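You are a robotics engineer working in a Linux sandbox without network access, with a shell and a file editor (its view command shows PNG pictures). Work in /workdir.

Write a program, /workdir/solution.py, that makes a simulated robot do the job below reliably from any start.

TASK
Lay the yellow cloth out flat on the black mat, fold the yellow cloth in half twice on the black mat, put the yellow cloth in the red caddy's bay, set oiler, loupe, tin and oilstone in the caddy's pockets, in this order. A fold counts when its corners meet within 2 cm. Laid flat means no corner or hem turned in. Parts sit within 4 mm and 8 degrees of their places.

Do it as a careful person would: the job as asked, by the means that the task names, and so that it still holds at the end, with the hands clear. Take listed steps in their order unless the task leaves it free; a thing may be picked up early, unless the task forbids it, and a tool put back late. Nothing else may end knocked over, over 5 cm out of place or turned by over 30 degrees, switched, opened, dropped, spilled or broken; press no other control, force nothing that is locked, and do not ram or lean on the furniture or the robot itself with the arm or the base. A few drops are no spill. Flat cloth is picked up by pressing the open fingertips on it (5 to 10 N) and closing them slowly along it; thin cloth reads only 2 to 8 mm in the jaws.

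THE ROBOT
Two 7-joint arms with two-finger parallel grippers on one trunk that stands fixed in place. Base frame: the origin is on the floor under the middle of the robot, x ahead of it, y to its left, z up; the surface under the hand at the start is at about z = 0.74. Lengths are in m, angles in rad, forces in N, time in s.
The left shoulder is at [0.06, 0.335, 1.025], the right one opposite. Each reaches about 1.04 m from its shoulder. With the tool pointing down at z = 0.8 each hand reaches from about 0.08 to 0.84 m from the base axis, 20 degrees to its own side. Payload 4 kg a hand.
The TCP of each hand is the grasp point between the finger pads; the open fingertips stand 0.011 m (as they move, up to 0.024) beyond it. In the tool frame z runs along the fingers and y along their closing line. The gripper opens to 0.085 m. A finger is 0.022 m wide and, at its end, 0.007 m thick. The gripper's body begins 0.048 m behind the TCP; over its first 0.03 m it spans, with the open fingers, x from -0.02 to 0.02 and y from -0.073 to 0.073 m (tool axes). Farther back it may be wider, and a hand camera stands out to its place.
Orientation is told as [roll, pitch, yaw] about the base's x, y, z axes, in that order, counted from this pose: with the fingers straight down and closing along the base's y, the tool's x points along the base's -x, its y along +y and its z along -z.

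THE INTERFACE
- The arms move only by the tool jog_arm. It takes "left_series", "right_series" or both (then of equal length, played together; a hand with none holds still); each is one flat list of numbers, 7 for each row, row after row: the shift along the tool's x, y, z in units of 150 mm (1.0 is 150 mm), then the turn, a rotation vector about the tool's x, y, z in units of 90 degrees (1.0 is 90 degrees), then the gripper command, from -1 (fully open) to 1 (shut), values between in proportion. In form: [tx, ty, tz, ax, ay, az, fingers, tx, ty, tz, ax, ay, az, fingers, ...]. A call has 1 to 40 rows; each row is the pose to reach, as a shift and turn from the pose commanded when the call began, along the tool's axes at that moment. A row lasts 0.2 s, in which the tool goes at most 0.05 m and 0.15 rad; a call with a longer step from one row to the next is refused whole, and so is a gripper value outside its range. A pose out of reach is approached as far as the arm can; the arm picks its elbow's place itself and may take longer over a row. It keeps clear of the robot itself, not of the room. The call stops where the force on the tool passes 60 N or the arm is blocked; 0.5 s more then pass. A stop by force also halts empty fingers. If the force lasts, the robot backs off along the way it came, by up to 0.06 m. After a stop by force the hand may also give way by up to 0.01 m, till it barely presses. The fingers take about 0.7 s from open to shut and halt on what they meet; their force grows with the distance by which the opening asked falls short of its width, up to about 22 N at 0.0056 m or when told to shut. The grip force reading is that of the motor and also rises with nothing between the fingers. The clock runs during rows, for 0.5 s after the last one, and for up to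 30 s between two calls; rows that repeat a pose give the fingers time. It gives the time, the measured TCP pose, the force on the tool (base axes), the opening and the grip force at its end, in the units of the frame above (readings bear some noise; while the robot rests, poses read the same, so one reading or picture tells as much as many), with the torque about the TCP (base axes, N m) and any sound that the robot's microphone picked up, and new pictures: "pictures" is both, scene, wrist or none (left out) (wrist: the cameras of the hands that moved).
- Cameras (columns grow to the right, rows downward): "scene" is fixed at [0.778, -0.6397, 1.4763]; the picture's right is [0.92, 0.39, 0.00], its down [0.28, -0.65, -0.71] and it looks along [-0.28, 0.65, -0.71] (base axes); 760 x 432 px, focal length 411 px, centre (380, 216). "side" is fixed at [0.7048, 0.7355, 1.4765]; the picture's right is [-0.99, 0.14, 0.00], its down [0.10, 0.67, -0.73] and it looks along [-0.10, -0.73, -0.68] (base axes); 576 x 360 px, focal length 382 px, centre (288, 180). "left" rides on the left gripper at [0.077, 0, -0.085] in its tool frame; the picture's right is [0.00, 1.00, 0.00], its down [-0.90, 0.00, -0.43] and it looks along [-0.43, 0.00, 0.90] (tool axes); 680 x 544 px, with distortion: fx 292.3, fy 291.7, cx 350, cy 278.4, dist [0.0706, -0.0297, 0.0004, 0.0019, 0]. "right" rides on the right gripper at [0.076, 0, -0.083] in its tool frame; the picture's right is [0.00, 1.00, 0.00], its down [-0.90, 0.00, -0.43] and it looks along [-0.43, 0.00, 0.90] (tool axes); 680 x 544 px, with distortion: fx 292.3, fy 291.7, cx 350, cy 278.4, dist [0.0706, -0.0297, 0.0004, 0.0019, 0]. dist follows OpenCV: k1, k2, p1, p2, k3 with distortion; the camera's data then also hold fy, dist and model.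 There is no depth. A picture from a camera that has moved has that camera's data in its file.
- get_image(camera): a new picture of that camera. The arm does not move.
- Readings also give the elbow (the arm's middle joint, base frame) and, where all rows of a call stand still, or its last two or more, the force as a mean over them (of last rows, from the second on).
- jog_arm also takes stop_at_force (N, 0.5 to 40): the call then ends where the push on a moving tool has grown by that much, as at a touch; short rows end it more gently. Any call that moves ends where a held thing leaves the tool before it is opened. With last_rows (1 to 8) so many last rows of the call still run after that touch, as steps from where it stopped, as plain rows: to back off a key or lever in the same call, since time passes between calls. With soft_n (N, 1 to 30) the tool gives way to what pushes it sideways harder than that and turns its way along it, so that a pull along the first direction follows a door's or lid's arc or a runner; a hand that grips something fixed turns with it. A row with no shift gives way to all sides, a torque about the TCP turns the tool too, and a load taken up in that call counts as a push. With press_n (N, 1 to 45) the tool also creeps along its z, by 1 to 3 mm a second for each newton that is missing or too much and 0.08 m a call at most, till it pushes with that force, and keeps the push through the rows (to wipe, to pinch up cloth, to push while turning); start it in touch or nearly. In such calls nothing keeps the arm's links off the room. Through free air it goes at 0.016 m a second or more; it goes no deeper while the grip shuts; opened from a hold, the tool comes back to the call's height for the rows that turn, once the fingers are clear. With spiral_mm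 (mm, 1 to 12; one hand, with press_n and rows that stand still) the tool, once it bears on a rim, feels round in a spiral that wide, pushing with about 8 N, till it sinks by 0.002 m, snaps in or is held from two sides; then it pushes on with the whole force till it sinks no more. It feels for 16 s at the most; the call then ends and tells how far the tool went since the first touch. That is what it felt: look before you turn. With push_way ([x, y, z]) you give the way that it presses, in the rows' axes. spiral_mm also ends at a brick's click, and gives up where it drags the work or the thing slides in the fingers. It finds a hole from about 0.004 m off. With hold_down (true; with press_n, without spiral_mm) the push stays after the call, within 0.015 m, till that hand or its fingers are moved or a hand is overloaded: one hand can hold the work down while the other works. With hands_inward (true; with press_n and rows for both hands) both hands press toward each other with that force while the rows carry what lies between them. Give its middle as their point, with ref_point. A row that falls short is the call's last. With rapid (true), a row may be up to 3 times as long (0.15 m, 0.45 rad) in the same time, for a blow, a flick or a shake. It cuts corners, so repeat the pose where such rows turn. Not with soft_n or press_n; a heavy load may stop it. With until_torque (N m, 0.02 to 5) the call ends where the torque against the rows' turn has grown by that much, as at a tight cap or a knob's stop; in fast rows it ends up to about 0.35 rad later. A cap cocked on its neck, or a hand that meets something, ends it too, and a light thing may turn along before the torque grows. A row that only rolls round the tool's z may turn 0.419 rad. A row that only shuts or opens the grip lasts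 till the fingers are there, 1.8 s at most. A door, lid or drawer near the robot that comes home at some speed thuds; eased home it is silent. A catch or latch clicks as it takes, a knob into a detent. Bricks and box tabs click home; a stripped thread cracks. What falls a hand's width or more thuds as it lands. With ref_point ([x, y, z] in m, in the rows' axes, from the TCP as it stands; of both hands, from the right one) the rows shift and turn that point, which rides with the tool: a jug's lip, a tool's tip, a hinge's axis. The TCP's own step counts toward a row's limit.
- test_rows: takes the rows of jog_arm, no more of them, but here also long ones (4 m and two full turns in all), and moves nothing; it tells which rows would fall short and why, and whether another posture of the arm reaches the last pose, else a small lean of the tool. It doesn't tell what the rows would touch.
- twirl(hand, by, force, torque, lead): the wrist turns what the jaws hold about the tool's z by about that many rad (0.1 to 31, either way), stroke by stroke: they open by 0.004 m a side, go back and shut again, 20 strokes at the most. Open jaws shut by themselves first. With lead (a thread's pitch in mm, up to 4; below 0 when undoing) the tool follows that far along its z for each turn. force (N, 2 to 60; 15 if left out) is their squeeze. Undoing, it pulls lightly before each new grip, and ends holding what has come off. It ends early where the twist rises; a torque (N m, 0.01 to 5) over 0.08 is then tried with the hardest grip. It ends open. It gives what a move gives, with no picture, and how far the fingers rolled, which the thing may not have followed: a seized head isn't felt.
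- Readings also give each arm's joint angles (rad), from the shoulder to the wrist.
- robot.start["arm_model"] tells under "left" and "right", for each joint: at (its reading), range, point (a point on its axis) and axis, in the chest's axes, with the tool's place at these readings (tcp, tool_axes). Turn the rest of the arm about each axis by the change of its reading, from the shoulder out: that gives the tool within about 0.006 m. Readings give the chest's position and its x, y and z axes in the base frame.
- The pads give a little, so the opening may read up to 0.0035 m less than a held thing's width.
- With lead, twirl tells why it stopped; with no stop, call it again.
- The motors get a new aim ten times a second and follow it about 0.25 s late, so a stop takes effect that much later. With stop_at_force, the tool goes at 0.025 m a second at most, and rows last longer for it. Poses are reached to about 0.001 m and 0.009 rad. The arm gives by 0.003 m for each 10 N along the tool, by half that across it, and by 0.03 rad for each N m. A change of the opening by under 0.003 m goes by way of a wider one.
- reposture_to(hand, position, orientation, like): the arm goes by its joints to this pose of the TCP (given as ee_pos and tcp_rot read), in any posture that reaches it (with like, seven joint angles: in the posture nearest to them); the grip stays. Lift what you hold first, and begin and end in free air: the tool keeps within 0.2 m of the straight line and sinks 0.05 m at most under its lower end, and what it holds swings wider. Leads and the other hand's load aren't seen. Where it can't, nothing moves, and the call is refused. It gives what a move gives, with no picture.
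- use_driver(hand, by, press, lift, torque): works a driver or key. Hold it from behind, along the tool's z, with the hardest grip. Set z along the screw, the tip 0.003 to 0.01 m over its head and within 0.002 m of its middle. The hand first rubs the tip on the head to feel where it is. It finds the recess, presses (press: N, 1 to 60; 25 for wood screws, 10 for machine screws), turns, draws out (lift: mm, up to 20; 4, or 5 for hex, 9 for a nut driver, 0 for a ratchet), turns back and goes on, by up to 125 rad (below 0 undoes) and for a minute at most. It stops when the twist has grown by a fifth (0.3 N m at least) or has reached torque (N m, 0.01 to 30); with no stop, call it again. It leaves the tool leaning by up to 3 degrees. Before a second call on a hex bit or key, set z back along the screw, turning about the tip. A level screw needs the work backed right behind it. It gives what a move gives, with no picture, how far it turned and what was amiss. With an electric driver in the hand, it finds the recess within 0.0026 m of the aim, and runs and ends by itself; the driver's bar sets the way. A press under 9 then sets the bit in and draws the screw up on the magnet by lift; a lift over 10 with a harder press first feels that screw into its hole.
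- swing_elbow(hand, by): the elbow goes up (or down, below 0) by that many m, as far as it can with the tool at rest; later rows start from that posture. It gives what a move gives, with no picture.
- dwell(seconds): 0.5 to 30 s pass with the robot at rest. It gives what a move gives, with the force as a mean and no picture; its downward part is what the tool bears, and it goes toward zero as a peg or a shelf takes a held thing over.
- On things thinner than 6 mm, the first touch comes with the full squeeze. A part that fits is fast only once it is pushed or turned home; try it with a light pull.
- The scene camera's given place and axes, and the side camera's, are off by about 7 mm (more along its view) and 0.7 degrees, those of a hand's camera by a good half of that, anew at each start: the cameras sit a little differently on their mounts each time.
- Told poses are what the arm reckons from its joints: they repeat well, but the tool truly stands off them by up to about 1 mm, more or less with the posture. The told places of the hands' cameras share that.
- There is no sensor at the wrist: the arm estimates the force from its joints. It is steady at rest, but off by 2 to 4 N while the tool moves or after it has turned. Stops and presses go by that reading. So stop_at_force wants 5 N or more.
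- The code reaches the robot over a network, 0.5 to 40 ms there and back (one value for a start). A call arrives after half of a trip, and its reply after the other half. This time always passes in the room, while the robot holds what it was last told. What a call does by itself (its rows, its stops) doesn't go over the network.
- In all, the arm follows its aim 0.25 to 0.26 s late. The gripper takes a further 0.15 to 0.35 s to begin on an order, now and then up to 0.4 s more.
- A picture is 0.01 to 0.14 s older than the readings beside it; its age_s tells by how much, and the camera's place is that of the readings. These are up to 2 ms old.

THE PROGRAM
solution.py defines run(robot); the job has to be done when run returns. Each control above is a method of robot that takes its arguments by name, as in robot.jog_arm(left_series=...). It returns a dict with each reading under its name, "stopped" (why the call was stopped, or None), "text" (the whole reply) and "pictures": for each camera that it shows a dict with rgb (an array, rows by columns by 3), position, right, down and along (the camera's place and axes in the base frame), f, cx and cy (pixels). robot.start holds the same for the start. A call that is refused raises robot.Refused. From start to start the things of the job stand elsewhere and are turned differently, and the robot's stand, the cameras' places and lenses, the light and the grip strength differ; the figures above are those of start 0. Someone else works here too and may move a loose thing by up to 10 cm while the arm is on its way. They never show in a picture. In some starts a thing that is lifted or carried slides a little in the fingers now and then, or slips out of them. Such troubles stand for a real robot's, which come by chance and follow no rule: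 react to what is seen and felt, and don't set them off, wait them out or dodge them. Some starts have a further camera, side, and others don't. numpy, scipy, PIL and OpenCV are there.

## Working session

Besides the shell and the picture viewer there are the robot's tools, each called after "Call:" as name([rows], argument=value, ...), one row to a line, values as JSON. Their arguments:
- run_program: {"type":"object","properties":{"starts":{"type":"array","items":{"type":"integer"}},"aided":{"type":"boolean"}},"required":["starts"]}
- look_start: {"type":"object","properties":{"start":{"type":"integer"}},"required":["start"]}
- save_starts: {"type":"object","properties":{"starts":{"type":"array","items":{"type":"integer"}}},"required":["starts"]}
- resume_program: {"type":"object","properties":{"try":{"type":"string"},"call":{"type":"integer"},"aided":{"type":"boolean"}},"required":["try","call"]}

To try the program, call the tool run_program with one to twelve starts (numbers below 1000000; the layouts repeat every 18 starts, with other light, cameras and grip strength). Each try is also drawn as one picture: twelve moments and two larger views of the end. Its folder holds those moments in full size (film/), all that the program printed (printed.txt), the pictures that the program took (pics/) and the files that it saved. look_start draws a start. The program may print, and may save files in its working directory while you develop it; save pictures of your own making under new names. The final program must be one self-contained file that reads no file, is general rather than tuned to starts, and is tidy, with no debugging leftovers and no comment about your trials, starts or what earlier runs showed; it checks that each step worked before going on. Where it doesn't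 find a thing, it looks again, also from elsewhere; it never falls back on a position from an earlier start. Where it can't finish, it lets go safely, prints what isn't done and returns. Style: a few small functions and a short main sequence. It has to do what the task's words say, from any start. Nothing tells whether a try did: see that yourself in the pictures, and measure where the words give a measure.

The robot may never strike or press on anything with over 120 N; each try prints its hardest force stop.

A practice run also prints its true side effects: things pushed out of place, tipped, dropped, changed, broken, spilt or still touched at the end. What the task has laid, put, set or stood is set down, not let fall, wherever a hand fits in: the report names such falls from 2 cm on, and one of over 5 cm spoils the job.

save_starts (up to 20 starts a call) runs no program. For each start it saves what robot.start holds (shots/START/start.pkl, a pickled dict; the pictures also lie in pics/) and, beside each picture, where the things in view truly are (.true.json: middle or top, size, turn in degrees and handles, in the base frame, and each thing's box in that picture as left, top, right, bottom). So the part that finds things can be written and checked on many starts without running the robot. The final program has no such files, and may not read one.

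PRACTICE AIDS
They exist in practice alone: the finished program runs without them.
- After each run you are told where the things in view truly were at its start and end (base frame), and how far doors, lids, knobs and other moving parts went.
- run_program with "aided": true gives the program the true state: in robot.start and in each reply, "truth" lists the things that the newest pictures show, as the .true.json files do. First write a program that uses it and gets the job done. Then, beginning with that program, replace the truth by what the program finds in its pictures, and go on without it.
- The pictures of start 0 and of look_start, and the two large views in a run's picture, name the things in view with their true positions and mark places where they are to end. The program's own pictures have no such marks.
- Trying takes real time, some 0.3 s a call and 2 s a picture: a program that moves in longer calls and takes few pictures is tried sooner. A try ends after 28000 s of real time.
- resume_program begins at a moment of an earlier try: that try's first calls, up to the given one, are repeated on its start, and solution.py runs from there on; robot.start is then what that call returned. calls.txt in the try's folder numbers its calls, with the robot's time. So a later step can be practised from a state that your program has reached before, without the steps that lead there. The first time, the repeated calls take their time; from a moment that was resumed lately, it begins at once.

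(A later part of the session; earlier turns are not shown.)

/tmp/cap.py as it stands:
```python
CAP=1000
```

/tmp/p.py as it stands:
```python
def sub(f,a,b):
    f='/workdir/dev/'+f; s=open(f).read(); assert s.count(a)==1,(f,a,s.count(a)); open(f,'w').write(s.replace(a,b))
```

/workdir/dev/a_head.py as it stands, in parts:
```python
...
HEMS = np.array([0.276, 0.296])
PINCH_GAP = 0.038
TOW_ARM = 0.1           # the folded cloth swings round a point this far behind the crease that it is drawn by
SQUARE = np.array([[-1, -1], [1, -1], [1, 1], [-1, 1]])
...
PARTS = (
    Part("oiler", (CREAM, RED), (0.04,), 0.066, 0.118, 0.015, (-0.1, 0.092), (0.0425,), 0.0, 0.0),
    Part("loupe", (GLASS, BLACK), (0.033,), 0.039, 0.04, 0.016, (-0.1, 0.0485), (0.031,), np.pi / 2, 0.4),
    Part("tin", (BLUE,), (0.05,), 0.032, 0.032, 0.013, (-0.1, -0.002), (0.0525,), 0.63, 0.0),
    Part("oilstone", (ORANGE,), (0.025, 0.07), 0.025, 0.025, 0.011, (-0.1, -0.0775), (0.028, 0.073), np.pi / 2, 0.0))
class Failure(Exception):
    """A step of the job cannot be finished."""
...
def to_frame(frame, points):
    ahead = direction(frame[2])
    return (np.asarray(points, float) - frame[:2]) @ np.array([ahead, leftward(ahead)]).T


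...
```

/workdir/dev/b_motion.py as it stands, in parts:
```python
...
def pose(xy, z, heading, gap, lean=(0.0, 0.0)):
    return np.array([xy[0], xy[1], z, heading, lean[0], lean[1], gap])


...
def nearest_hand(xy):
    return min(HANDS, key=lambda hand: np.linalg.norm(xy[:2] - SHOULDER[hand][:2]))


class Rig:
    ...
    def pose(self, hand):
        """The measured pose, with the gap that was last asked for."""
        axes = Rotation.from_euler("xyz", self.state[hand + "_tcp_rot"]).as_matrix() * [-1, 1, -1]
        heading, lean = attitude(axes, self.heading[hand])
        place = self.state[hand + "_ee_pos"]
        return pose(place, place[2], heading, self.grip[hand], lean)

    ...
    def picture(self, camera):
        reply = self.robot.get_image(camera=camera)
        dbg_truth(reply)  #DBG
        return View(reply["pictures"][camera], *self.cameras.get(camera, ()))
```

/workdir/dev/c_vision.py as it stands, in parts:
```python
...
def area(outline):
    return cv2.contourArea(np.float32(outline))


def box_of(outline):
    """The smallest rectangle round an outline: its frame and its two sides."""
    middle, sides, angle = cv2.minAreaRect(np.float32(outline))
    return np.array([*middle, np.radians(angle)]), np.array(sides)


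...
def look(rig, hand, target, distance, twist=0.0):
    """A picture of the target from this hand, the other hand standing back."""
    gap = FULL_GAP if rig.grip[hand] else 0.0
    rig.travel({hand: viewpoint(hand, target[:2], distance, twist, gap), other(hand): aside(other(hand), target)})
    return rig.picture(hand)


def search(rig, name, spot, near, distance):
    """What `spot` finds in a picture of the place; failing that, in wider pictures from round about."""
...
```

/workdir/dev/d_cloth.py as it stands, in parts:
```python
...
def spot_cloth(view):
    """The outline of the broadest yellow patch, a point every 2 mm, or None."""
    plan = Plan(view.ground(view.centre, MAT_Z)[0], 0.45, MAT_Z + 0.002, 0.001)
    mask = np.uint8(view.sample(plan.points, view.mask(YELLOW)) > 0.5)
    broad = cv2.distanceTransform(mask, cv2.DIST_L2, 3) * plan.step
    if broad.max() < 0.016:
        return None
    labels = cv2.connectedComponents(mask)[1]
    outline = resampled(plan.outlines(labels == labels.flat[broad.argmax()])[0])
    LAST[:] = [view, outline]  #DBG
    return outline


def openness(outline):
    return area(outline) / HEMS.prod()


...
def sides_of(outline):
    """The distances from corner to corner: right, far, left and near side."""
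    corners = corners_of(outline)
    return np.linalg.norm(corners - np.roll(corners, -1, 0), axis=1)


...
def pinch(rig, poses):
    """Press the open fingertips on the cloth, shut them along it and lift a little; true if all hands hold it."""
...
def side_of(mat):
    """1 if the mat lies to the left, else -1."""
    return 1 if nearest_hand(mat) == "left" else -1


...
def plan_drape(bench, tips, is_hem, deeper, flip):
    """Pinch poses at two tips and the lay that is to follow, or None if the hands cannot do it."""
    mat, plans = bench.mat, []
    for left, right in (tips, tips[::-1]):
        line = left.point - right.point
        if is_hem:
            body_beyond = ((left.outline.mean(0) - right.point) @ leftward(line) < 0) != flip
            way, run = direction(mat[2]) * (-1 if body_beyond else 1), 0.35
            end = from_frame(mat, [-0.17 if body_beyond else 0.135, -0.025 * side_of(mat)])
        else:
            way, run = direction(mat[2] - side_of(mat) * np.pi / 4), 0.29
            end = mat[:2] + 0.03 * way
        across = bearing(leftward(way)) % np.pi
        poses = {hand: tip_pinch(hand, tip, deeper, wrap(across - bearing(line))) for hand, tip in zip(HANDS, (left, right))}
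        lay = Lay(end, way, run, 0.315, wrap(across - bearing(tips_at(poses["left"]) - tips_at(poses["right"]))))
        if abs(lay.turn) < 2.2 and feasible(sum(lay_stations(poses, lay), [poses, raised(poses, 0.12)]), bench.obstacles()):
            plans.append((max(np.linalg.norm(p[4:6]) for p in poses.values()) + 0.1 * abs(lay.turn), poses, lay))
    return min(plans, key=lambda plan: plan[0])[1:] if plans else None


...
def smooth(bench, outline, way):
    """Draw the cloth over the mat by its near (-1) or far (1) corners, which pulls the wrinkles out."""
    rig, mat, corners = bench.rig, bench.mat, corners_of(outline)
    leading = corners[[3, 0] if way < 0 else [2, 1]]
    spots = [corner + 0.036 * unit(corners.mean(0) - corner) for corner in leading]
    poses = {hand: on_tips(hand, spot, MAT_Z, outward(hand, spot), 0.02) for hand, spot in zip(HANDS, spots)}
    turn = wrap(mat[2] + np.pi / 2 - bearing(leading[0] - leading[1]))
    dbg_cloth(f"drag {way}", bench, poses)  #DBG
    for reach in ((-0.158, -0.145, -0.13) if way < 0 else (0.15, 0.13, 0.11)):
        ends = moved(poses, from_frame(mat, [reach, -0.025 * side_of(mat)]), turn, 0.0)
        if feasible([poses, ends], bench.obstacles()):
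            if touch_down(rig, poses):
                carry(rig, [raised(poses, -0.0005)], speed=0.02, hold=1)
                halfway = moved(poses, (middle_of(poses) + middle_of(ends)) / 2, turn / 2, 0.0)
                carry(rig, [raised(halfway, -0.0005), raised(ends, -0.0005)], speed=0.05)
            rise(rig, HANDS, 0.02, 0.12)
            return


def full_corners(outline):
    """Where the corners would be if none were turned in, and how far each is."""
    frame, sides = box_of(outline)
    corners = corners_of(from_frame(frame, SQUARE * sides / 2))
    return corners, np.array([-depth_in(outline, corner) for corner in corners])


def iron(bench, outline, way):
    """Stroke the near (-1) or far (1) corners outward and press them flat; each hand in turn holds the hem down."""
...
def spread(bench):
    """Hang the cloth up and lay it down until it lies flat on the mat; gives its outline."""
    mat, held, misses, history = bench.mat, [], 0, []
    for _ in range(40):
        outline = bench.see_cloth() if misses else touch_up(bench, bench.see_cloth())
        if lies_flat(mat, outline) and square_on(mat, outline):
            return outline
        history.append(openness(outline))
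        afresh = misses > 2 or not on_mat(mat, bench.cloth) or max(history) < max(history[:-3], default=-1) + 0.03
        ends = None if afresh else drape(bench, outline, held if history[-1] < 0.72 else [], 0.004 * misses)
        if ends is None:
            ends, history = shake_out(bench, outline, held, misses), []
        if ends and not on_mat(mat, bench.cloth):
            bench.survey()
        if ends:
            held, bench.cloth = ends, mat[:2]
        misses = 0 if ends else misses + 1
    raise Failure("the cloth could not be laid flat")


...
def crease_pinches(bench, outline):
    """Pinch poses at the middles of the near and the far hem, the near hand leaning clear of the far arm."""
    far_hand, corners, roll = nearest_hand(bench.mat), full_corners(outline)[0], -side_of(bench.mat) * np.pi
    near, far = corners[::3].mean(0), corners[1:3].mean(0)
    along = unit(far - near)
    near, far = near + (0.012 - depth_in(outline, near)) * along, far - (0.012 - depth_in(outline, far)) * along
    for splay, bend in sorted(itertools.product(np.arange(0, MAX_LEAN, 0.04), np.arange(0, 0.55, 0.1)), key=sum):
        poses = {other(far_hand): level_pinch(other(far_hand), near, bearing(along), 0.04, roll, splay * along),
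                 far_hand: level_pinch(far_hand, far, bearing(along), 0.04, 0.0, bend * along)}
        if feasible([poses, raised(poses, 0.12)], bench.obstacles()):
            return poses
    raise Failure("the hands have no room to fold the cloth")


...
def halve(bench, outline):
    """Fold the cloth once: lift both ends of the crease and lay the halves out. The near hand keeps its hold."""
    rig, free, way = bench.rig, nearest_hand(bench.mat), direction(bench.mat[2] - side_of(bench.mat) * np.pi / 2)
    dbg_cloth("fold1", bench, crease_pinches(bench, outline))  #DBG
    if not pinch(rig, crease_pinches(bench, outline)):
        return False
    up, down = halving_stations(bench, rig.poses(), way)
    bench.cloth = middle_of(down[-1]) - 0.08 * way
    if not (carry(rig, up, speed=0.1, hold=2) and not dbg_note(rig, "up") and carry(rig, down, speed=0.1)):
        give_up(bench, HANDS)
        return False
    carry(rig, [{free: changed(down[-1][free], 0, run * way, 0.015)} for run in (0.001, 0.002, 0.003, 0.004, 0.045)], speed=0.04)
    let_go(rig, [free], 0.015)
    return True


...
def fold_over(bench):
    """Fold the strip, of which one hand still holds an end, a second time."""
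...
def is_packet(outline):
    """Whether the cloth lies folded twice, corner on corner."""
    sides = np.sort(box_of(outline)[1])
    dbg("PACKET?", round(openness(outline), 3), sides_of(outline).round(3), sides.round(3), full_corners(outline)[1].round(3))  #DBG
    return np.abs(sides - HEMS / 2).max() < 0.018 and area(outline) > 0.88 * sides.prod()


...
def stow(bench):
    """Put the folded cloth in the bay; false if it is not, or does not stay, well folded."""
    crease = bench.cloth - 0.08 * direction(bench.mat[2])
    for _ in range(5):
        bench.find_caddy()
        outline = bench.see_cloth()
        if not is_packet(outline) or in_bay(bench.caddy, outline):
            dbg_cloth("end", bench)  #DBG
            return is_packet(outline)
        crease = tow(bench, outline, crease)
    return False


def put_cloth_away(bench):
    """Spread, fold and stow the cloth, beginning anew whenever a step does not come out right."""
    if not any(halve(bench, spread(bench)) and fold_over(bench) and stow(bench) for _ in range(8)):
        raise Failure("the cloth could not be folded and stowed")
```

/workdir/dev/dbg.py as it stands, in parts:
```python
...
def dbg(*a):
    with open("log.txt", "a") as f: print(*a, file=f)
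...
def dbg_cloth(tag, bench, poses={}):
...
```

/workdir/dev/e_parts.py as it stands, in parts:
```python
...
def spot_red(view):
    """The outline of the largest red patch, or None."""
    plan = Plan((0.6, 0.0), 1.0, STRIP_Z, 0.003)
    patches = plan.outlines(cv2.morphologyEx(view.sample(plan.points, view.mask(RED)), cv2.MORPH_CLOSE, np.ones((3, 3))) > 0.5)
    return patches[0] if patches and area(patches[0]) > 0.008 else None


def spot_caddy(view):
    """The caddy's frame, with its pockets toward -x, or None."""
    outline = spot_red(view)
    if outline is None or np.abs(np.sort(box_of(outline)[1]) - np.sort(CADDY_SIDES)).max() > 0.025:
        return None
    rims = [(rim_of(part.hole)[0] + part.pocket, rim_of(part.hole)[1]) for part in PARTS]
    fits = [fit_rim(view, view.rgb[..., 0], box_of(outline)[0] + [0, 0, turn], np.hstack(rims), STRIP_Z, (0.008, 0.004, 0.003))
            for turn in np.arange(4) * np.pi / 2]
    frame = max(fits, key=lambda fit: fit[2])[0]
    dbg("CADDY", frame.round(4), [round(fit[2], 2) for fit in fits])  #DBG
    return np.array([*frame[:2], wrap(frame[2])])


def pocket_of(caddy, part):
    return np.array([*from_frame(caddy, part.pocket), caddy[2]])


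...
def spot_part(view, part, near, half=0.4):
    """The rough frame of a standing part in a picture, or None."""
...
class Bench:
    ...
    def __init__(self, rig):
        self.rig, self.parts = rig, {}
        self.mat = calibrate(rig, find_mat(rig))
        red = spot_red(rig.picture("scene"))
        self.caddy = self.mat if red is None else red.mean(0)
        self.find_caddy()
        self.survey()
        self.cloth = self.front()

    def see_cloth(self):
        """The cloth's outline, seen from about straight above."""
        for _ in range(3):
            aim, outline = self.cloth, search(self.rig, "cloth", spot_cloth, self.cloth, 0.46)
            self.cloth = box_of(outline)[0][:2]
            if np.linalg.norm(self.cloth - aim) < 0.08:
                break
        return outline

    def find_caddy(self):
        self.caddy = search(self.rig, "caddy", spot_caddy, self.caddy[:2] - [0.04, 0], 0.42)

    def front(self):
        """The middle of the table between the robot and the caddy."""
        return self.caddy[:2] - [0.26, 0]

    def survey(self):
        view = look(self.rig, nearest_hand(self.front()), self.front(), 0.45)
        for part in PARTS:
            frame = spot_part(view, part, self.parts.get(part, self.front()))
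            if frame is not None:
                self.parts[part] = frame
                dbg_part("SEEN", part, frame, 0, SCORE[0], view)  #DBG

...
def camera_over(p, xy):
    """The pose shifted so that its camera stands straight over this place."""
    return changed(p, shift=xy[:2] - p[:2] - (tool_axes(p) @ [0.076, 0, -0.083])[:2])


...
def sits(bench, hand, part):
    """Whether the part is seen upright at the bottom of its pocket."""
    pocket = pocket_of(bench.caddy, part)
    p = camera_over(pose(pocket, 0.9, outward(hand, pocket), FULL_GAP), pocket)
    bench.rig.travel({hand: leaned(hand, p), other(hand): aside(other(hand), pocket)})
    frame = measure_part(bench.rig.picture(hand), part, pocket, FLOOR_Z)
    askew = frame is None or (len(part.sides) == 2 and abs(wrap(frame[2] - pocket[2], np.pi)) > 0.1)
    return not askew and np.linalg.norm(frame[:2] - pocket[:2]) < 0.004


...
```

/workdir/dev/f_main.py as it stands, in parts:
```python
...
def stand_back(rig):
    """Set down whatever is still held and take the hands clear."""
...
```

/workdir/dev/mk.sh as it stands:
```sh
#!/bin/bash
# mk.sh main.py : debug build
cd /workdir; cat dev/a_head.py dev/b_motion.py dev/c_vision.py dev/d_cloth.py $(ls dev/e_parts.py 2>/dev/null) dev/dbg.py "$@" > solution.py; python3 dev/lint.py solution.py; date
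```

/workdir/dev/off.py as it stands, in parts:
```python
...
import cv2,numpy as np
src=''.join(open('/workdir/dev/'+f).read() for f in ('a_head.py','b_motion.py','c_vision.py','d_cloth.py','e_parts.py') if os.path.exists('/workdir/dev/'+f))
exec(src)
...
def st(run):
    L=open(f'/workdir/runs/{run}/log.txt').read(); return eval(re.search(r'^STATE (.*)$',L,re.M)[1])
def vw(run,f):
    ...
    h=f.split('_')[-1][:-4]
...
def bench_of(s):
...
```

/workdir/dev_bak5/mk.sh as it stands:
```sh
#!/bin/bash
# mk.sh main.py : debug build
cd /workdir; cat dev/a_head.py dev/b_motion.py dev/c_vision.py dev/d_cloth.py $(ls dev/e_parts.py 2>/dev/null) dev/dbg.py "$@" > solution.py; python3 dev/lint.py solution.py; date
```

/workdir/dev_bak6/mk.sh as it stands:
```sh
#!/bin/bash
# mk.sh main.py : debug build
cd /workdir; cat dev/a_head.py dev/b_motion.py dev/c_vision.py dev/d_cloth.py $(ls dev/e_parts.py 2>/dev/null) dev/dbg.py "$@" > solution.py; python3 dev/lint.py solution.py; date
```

```bash
cd /workdir; ls runs/100_start10/pics | head -30 | tr '\n' ' '; cat > /tmp/a.py <<'E'
exec(open('/workdir/dev/off.py').read()); import time
for s in (0,1,2,3,5,6,8,9,10,12):
    run=f'100_start{s}'; S=st(run); b=bench_of(s); h=nearest_hand(b.mat); E={p.name:[] for p in PARTS}; n=0; t=time.time()
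    for f in sorted(glob.glob(f'/workdir/runs/{run}/pics/*_{h}.png'))[5:]:
        v=vw(run,f); n+=1
        for p,last in b.parts.items():
            fr=spot_part(v,p,last,0.14)
            if fr is not None: E[p.name].append(round(1000*np.linalg.norm((fr-last)[:2])))
    print(s,n,round((time.time()-t)/n,2),{p.name:(np.round(f[:2]-b.mat[:2],2).tolist(),len(E[p.name]),sorted(E[p.name])[-3:]) for p,f in b.parts.items()})
E
python3 /tmp/a.py
```

```text
000_left.json 000_left.png 000_right.json 000_right.png 000_scene.json 000_scene.png 000_side.json 000_side.png 005_left.json 005_left.png 008_left.json 008_left.png 010_left.json 010_left.png 012_left.json 012_left.png 015_right.json 015_right.png 017_right.json 017_right.png 020_right.json 020_right.png 022_right.json 022_right.png 023_scene.json 023_scene.png 025_right.json 025_right.png 028_right.json 028_right.png 0 5 0.21 {'oiler': ([-0.18, -0.48], 0, []), 'loupe': ([-0.22, -0.35], 5, [4, 4, 4]), 'tin': ([-0.31, -0.47], 3, [2, 4, 6]), 'oilstone': ([-0.29, -0.27], 4, [0, 2, 2])}
1 23 0.2 {'oiler': ([-0.15, -0.53], 0, []), 'loupe': ([-0.26, -0.17], 22, [6, 6, 6]), 'tin': ([-0.2, -0.3], 23, [0, 0, 0]), 'oilstone': ([-0.19, -0.43], 18, [21, 21, 21])}
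2 7 0.21 {'oiler': ([-0.19, -0.45], 0, []), 'loupe': ([-0.28, -0.21], 6, [0, 0, 3]), 'tin': ([-0.16, -0.3], 7, [0, 0, 0]), 'oilstone': ([-0.25, -0.37], 7, [2, 2, 3])}
3 8 0.21 {'oiler': ([-0.25, -0.49], 0, []), 'loupe': ([-0.19, -0.29], 8, [3, 3, 3]), 'tin': ([-0.27, -0.36], 8, [0, 0, 2]), 'oilstone': ([-0.26, -0.21], 7, [4, 4, 6])}
5 9 0.2 {'oiler': ([-0.16, -0.28], 9, [2, 2, 4]), 'loupe': ([-0.24, -0.22], 8, [2, 3, 3]), 'tin': ([-0.29, -0.48], 1, [2]), 'oilstone': ([-0.02, -0.52], 1, [4])}
6 28 0.23 {'oiler': ([-0.24, -0.32], 25, [4, 4, 4]), 'loupe': ([-0.27, -0.14], 28, [23, 24, 25]), 'tin': ([-0.15, -0.46], 27, [6, 6, 6]), 'oilstone': ([-0.15, -0.26], 27, [4, 6, 6])}
8 9 0.24 {'oiler': ([-0.16, -0.42], 0, []), 'loupe': ([-0.17, -0.35], 9, [4, 4, 4]), 'tin': ([-0.33, -0.22], 8, [3, 3, 3]), 'oilstone': ([-0.32, -0.33], 8, [2, 2, 2])}
9 8 0.22 {'oiler': ([-0.32, -0.38], 2, [6, 8]), 'loupe': ([-0.24, -0.04], 8, [2, 4, 4]), 'tin': ([-0.18, -0.25], 7, [3, 3, 3]), 'oilstone': ([-0.19, -0.35], 7, [2, 4, 4])}
10 14 0.21 {'oiler': ([-0.2, -0.47], 0, []), 'loupe': ([-0.16, -0.25], 14, [2, 2, 2]), 'tin': ([-0.27, -0.18], 13, [2, 2, 2]), 'oilstone': ([-0.19, -0.34], 13, [68, 68, 70])}
12 18 0.23 {'oiler': ([-0.28, -0.47], 17, [11, 12, 15]), 'loupe': ([-0.28, -0.24], 7, [3, 3, 4]), 'tin': ([-0.17, -0.26], 17, [2, 3, 3]), 'oilstone': ([-0.25, -0.35], 13, [4, 8, 15])}
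```

```bash
cd /workdir; grep -hE "^(SEEN|PART) loupe" runs/100_start6/log.txt | cut -c1-90; grep -hE "^(SEEN|PART) oilst" runs/100_start1/log.txt | cut -c1-90; cat > /tmp/a.py <<'E'
exec(open('/tmp/p.py').read())
sub('e_parts.py','''search(self.rig, "cloth", spot_cloth, self.cloth, 0.46)''','''search(self.rig, "cloth", spot, self.cloth, 0.46)''')
sub('e_parts.py','''seen from about straight above."""
''','''seen from about straight above."""
        def spot(view):
            self.note_parts(view, 0.14)
            return spot_cloth(view)

''')
sub('e_parts.py','''        view = look(self.rig, nearest_hand(self.front()), self.front(), 0.45)
        for part in PARTS:
            frame = spot_part(view, part, self.parts.get(part, self.front()))
            if frame is not None:
''','''        self.note_parts(look(self.rig, nearest_hand(self.front()), self.front(), 0.45), 0.4)

    def note_parts(self, view, within):
        """Take note of the parts that this picture shows in a new place."""
        for part in PARTS:
            frame = spot_part(view, part, self.parts.get(part, self.front()), within)
            if frame is not None and (part not in self.parts or np.linalg.norm((frame - self.parts[part])[:2]) > 0.01):
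''')
sub('e_parts.py','''def spot_caddy(view):
    """The caddy's frame, with its pockets toward -x, or None."""''','''def spot_caddy(view, last):
    """The caddy's frame, with its pockets toward -x, or None. Once its turn is known, that is taken to be about the same."""''')
sub('e_parts.py','''    frame = max(fits, key=lambda fit: fit[2])[0]''','''    frame = max(fits, key=lambda fit: np.cos(fit[0][2] - last[2]) if len(last) == 3 else fit[2])[0]''')
sub('e_parts.py','''self.caddy = self.mat if red''','''self.caddy = self.mat[:2] if red''')
sub('e_parts.py','''"caddy", spot_caddy, self''','''"caddy", lambda view: spot_caddy(view, self.caddy), self''')
sub('e_parts.py','''    pocket = pocket_of(bench.caddy, part)
    p = camera_over(pose(pocket, 0.9''','''    bench.find_caddy()
    pocket = pocket_of(bench.caddy, part)
    p = camera_over(pose(pocket, 0.9''')
sub('e_parts.py','''            return
        bench.find_caddy()
''','''            return
''')
sub('d_cloth.py','''    sides = np.sort(box_of(outline)[1])
    dbg("PACKET?", round(openness(outline), 3), sides_of(outline).round(3), sides.round(3), full_corners(outline)[1].round(3))  #DBG
    return np.abs(sides - HEMS / 2).max() < 0.018 and area(outline) > 0.88 * sides.prod()''',
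'''    frame, sides = box_of(outline)
    # Where corners lie in steps, another one is the outermost as the direction changes a little.
    first, last = (outline[np.argmax(to_frame(frame + [0, 0, turn], outline) @ SQUARE.T, axis=0)] for turn in (-0.35, 0.35))
    step = np.linalg.norm(first - last, axis=1).max()
    dbg("PACKET?", round(openness(outline), 3), sides_of(outline).round(3), np.sort(sides).round(3), "step", step.round(3))  #DBG
    return step < 0.0165 and np.abs(np.sort(sides) - HEMS / 2).max() < 0.016 and area(outline) > 0.88 * sides.prod()''')
E
python3 /tmp/a.py; grep -h "^CADDY" runs/100_start*/log.txt | sed 's/np.float64//g' | cut -c1-100 | head -50
```

```text
SEEN loupe #23 [0.4509, 0.1029, 0.0] err [-0.1, -0.1] [0.74, 0.78] 0 over 0 share 0.87
SEEN loupe #39 [0.4509, 0.1029, 0.0] err [-0.1, -0.1] [0.74, 0.78] 0 over 0 share 0.87
PART loupe #279 [0.4509, 0.1017, -0.0] err [-0.1, -1.3] [0.74, 0.78] 0 over -0.1 share 1.0
PART loupe #290 [0.6501, -0.0626, -0.0] err [0.1, -0.6] [0.744, 0.784] 0 over -0.1 share 1
SEEN oilstone #23 [0.4839, -0.3343, 2.4435] err [0.9, 2.7] [0.74, 0.765] 0 over 0 share 0.
SEEN oilstone #39 [0.4839, -0.3343, 2.4435] err [0.9, 2.7] [0.74, 0.765] 0 over 0 share 0.
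PART oilstone #310 [0.483, -0.336, 2.3738] err [-0.0, 1.0] [0.74, 0.765] 0 over -0.0 share
PART oilstone #321 [0.6004, -0.3373, 0.004] err [0.4, 1.7] [0.744, 0.769] 0 over 0.3 share
CADDY [ 0.75   -0.1598  6.2853] [(0.38), (0.46), (0.44), (0.93)]
CADDY [ 0.7498 -0.1618  6.2803] [(0.46), (0.43), (0.39), (0.95)]
CADDY [ 0.7498 -0.1603  6.2839] [(0.49), (0.33), (0.41), (0.95)]
CADDY [ 0.6999 -0.2603 -0.0022] [(0.96), (0.42), (0.43), (0.46)]
CADDY [ 0.7007 -0.2589  6.286 ] [(0.42), (0.41), (0.42), (0.94)]
CADDY [ 0.7005 -0.2586  0.0014] [(0.97), (0.38), (0.34), (0.34)]
CADDY [ 7.492e-01 -3.081e-01 -1.000e-04] [(0.98), (0.4), (0.5), (0.31)]
CADDY [ 0.7493 -0.3082  6.2845] [(0.37), (0.4), (0.36), (0.96)]
CADDY [ 7.492e-01 -3.080e-01 -4.000e-04] [(0.96), (0.31), (0.43), (0.41)]
CADDY [ 0.7456 -0.3105  6.2898] [(0.36), (0.44), (0.35), (0.7)]
CADDY [ 0.7017 -0.7107  6.2801] [(0.38), (0.36), (0.39), (0.98)]
CADDY [ 0.7011 -0.2082  6.2836] [(0.46), (0.35), (0.36), (0.98)]
CADDY [ 0.7011 -0.2086  6.2807] [(0.4), (0.39), (0.35), (0.97)]
CADDY [ 7.015e-01 -2.083e-01 -5.000e-04] [(0.98), (0.36), (0.49), (0.36)]
CADDY [ 0.7014 -0.2167  6.2557] [(0.34), (0.42), (0.36), (0.56)]
CADDY [ 0.7498 -0.2609 -0.0044] [(0.97), (0.4), (0.43), (0.29)]
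CADDY [ 0.7495 -0.2608  6.2777] [(0.45), (0.48), (0.33), (0.97)]
CADDY [ 0.7495 -0.2604  6.2787] [(0.31), (0.37), (0.34), (0.97)]
CADDY [ 0.7501 -0.1593  6.2843] [(0.44), (0.39), (0.39), (0.98)]
CADDY [ 0.7506 -0.159   0.0017] [(0.95), (0.4), (0.44), (0.36)]
CADDY [ 0.7503 -0.159   0.0013] [(0.96), (0.34), (0.35), (0.31)]
CADDY [ 0.7509 -0.1111 -0.0011] [(0.95), (0.4), (0.44), (0.4)]
CADDY [ 0.7503 -0.1109  6.2819] [(0.48), (0.38), (0.38), (0.96)]
CADDY [ 7.506e-01 -1.109e-01  1.000e-04] [(0.94), (0.44), (0.41), (0.41)]
CADDY [ 0.7504 -0.111   0.0014] [(0.94), (0.48), (0.38), (0.37)]
CADDY [ 0.7006 -0.3115 -0.0057] [(0.95), (0.32), (0.33), (0.44)]
CADDY [ 0.7005 -0.3119  6.2772] [(0.33), (0.38), (0.37), (0.99)]
CADDY [ 0.7003 -0.3112  6.2794] [(0.39), (0.38), (0.34), (0.98)]
CADDY [ 0.701  -0.3123 -0.0118] [(0.67), (0.34), (0.34), (0.38)]
CADDY [ 0.7487 -0.2601 -0.0012] [(0.94), (0.39), (0.44), (0.35)]
CADDY [ 0.7486 -0.2602  6.2817] [(0.42), (0.41), (0.35), (0.95)]
CADDY [ 0.7485 -0.2601  6.2827] [(0.37), (0.41), (0.35), (0.97)]
```

```bash
cd /workdir; cat > /tmp/a.py <<'E'
exec(open('/tmp/p.py').read())
sub('d_cloth.py','''0.135, -0.025 * side_of(mat)])''','''0.135, bench.lane])''')
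sub('d_cloth.py','''[reach, -0.025 * side_of(mat)]''','''[reach, bench.lane]''')
sub('e_parts.py','''        red = spot_red(rig.picture("scene"))''','''        self.lane = -0.025 * side_of(self.mat)      # how far to the left of the mat's middle the cloth is spread
        red = spot_red(rig.picture("scene"))''')
sub('d_cloth.py','''    raise Failure("the hands have no room to fold the cloth")''','''    return None''')
sub('d_cloth.py','''the near hand leaning clear of the far arm."""''','''leaning clear of each other; None without room."""''')
sub('d_cloth.py','''    dbg_cloth("fold1", bench, crease_pinches(bench, outline))  #DBG
    if not pinch(rig, crease_pinches(bench, outline)):
        return False''','''    poses = crease_pinches(bench, outline)
    dbg_cloth("fold1", bench, poses or {})  #DBG
    if poses is None:
        bench.lane = -bench.lane
        smooth(bench, outline, 1)
    if poses is None or not pinch(rig, poses):
        return False''')
sub('d_cloth.py','''    for _ in range(40):
        outline = bench''','''    while bench.rig.state["time"] < PATIENCE:
        outline = bench''')
sub('d_cloth.py','''    if not any(halve(bench, spread(bench)) and fold_over(bench) and stow(bench) for _ in range(8)):
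        raise Failure("the cloth could not be folded and stowed")''','''    trouble = "the cloth could not be folded and stowed"
    for _ in range(12):
        try:
            if halve(bench, spread(bench)) and fold_over(bench) and stow(bench):
                return
        except (Failure, bench.rig.robot.Refused) as error:
            dbg("Failure (caught)", error, __import__("traceback").format_exc())  #DBG
            trouble = error
            stand_back(bench.rig)
    raise Failure(trouble)''')
sub('a_head.py','''PINCH_GAP = 0.038''','''PATIENCE = 2700         # seconds after which the cloth is given up
PINCH_GAP = 0.038''')
E
python3 /tmp/a.py; python3 dev/res.py 064_start7@90; python3 dev/dry.py
```

```text
0 True [0.016, 0.728, 0.068, 2.503, 0.034] 1s | True [0.016, 0.717, 0.032, 2.547, 0.023] 1s |  [0.032, 0.715, -0.004, 2.437, 0.022] 1s
1 True [0.012, 0.73, 0.086, 2.518, 0.052] 1s | True [0.016, 0.718, 0.086, 2.531, 0.023] 1s |  [0.033, 0.712, -0.003, 2.486, 0.022] 1s
2 True [0.011, 0.729, 0.097, 2.475, 0.051] 1s | True [0.016, 0.718, 0.065, 2.506, 0.023] 1s |  [0.032, 0.715, -0.003, 2.503, 0.022] 0s
3 True [0.014, 0.729, 0.106, 2.551, 0.051] 1s | True [0.016, 0.717, 0.088, 2.57, 0.023] 1s |  [0.033, 0.715, -0.003, 2.422, 0.022] 1s
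4 True [0.016, 0.728, 0.044, 2.503, 0.034] 1s | True [0.016, 0.717, 0.032, 2.547, 0.023] 1s |  [0.032, 0.715, -0.004, 2.437, 0.022] 1s
5 True [0.016, 0.728, 0.049, 2.503, 0.034] 1s | True [0.016, 0.717, 0.032, 2.547, 0.023] 1s |  [0.032, 0.715, -0.004, 2.437, 0.022] 0s
6 True [0.014, 0.727, 0.036, 2.478, 0.044] 1s | True [0.016, 0.717, 0.012, 2.508, 0.023] 1s |  [0.031, 0.714, -0.004, 2.462, 0.022] 0s
7 True [0.011, 0.729, 0.048, 2.475, 0.051] 1s | True [0.016, 0.718, 0.048, 2.506, 0.023] 1s |  [0.032, 0.715, -0.003, 2.503, 0.022] 0s
8 True [0.012, 0.733, 0.145, 2.616, 0.051] 1s | True [0.016, 0.718, 0.088, 2.622, 0.023] 1s |  [0.035, 0.716, -0.003, 2.43, 0.022] 1s
9 True [0.014, 0.729, 0.022, 2.551, 0.051] 1s | True [0.016, 0.717, 0.033, 2.57, 0.023] 1s |  [0.033, 0.715, -0.003, 2.422, 0.022] 1s
10 True [0.013, 0.731, 0.097, 2.645, 0.051] 1s | True [0.019, 0.717, 0.088, 2.656, 0.023] 1s |  [0.038, 0.714, -0.003, 2.365, 0.022] 1s
11 True [0.016, 0.728, 0.067, 2.503, 0.034] 1s | True [0.016, 0.717, 0.032, 2.547, 0.023] 1s |  [0.032, 0.715, -0.004, 2.437, 0.022] 0s
12 True [0.011, 0.715, 0.179, 2.266, 0.039] 1s | True [0.014, 0.718, 0.109, 2.307, 0.023] 1s |  [0.03, 0.716, 0.01, 1.708, 0.022] 0s
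13 True [0.011, 0.729, 0.077, 2.475, 0.051] 1s | True [0.016, 0.718, 0.065, 2.506, 0.023] 1s |  [0.032, 0.715, -0.003, 2.503, 0.022] 0s
14 True [0.014, 0.729, 0.138, 2.551, 0.051] 1s | True [0.016, 0.717, 0.088, 2.57, 0.023] 1s |  [0.033, 0.715, -0.003, 2.422, 0.022] 0s
15 True [0.016, 0.729, 0.056, 2.461, 0.048] 1s | True [0.016, 0.718, 0.033, 2.506, 0.023] 1s |  [0.032, 0.715, -0.003, 2.504, 0.022] 1s
16 True [0.016, 0.728, 0.066, 2.503, 0.034] 1s | True [0.016, 0.717, 0.032, 2.547, 0.023] 1s |  [0.032, 0.715, -0.004, 2.437, 0.022] 0s
17 True [0.011, 0.728, 0.117, 2.515, 0.044] 1s | True [0.016, 0.717, 0.064, 2.547, 0.023] 1s |  [0.032, 0.716, -0.004, 2.437, 0.022] 1s
```

```bash
cd /workdir; echo CAP=750 >/tmp/cap.py; dev/mk.sh /tmp/cap.py dev/f_main.py
```

```text
unused: ['resumed', 'CAP']
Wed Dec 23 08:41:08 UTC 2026
```

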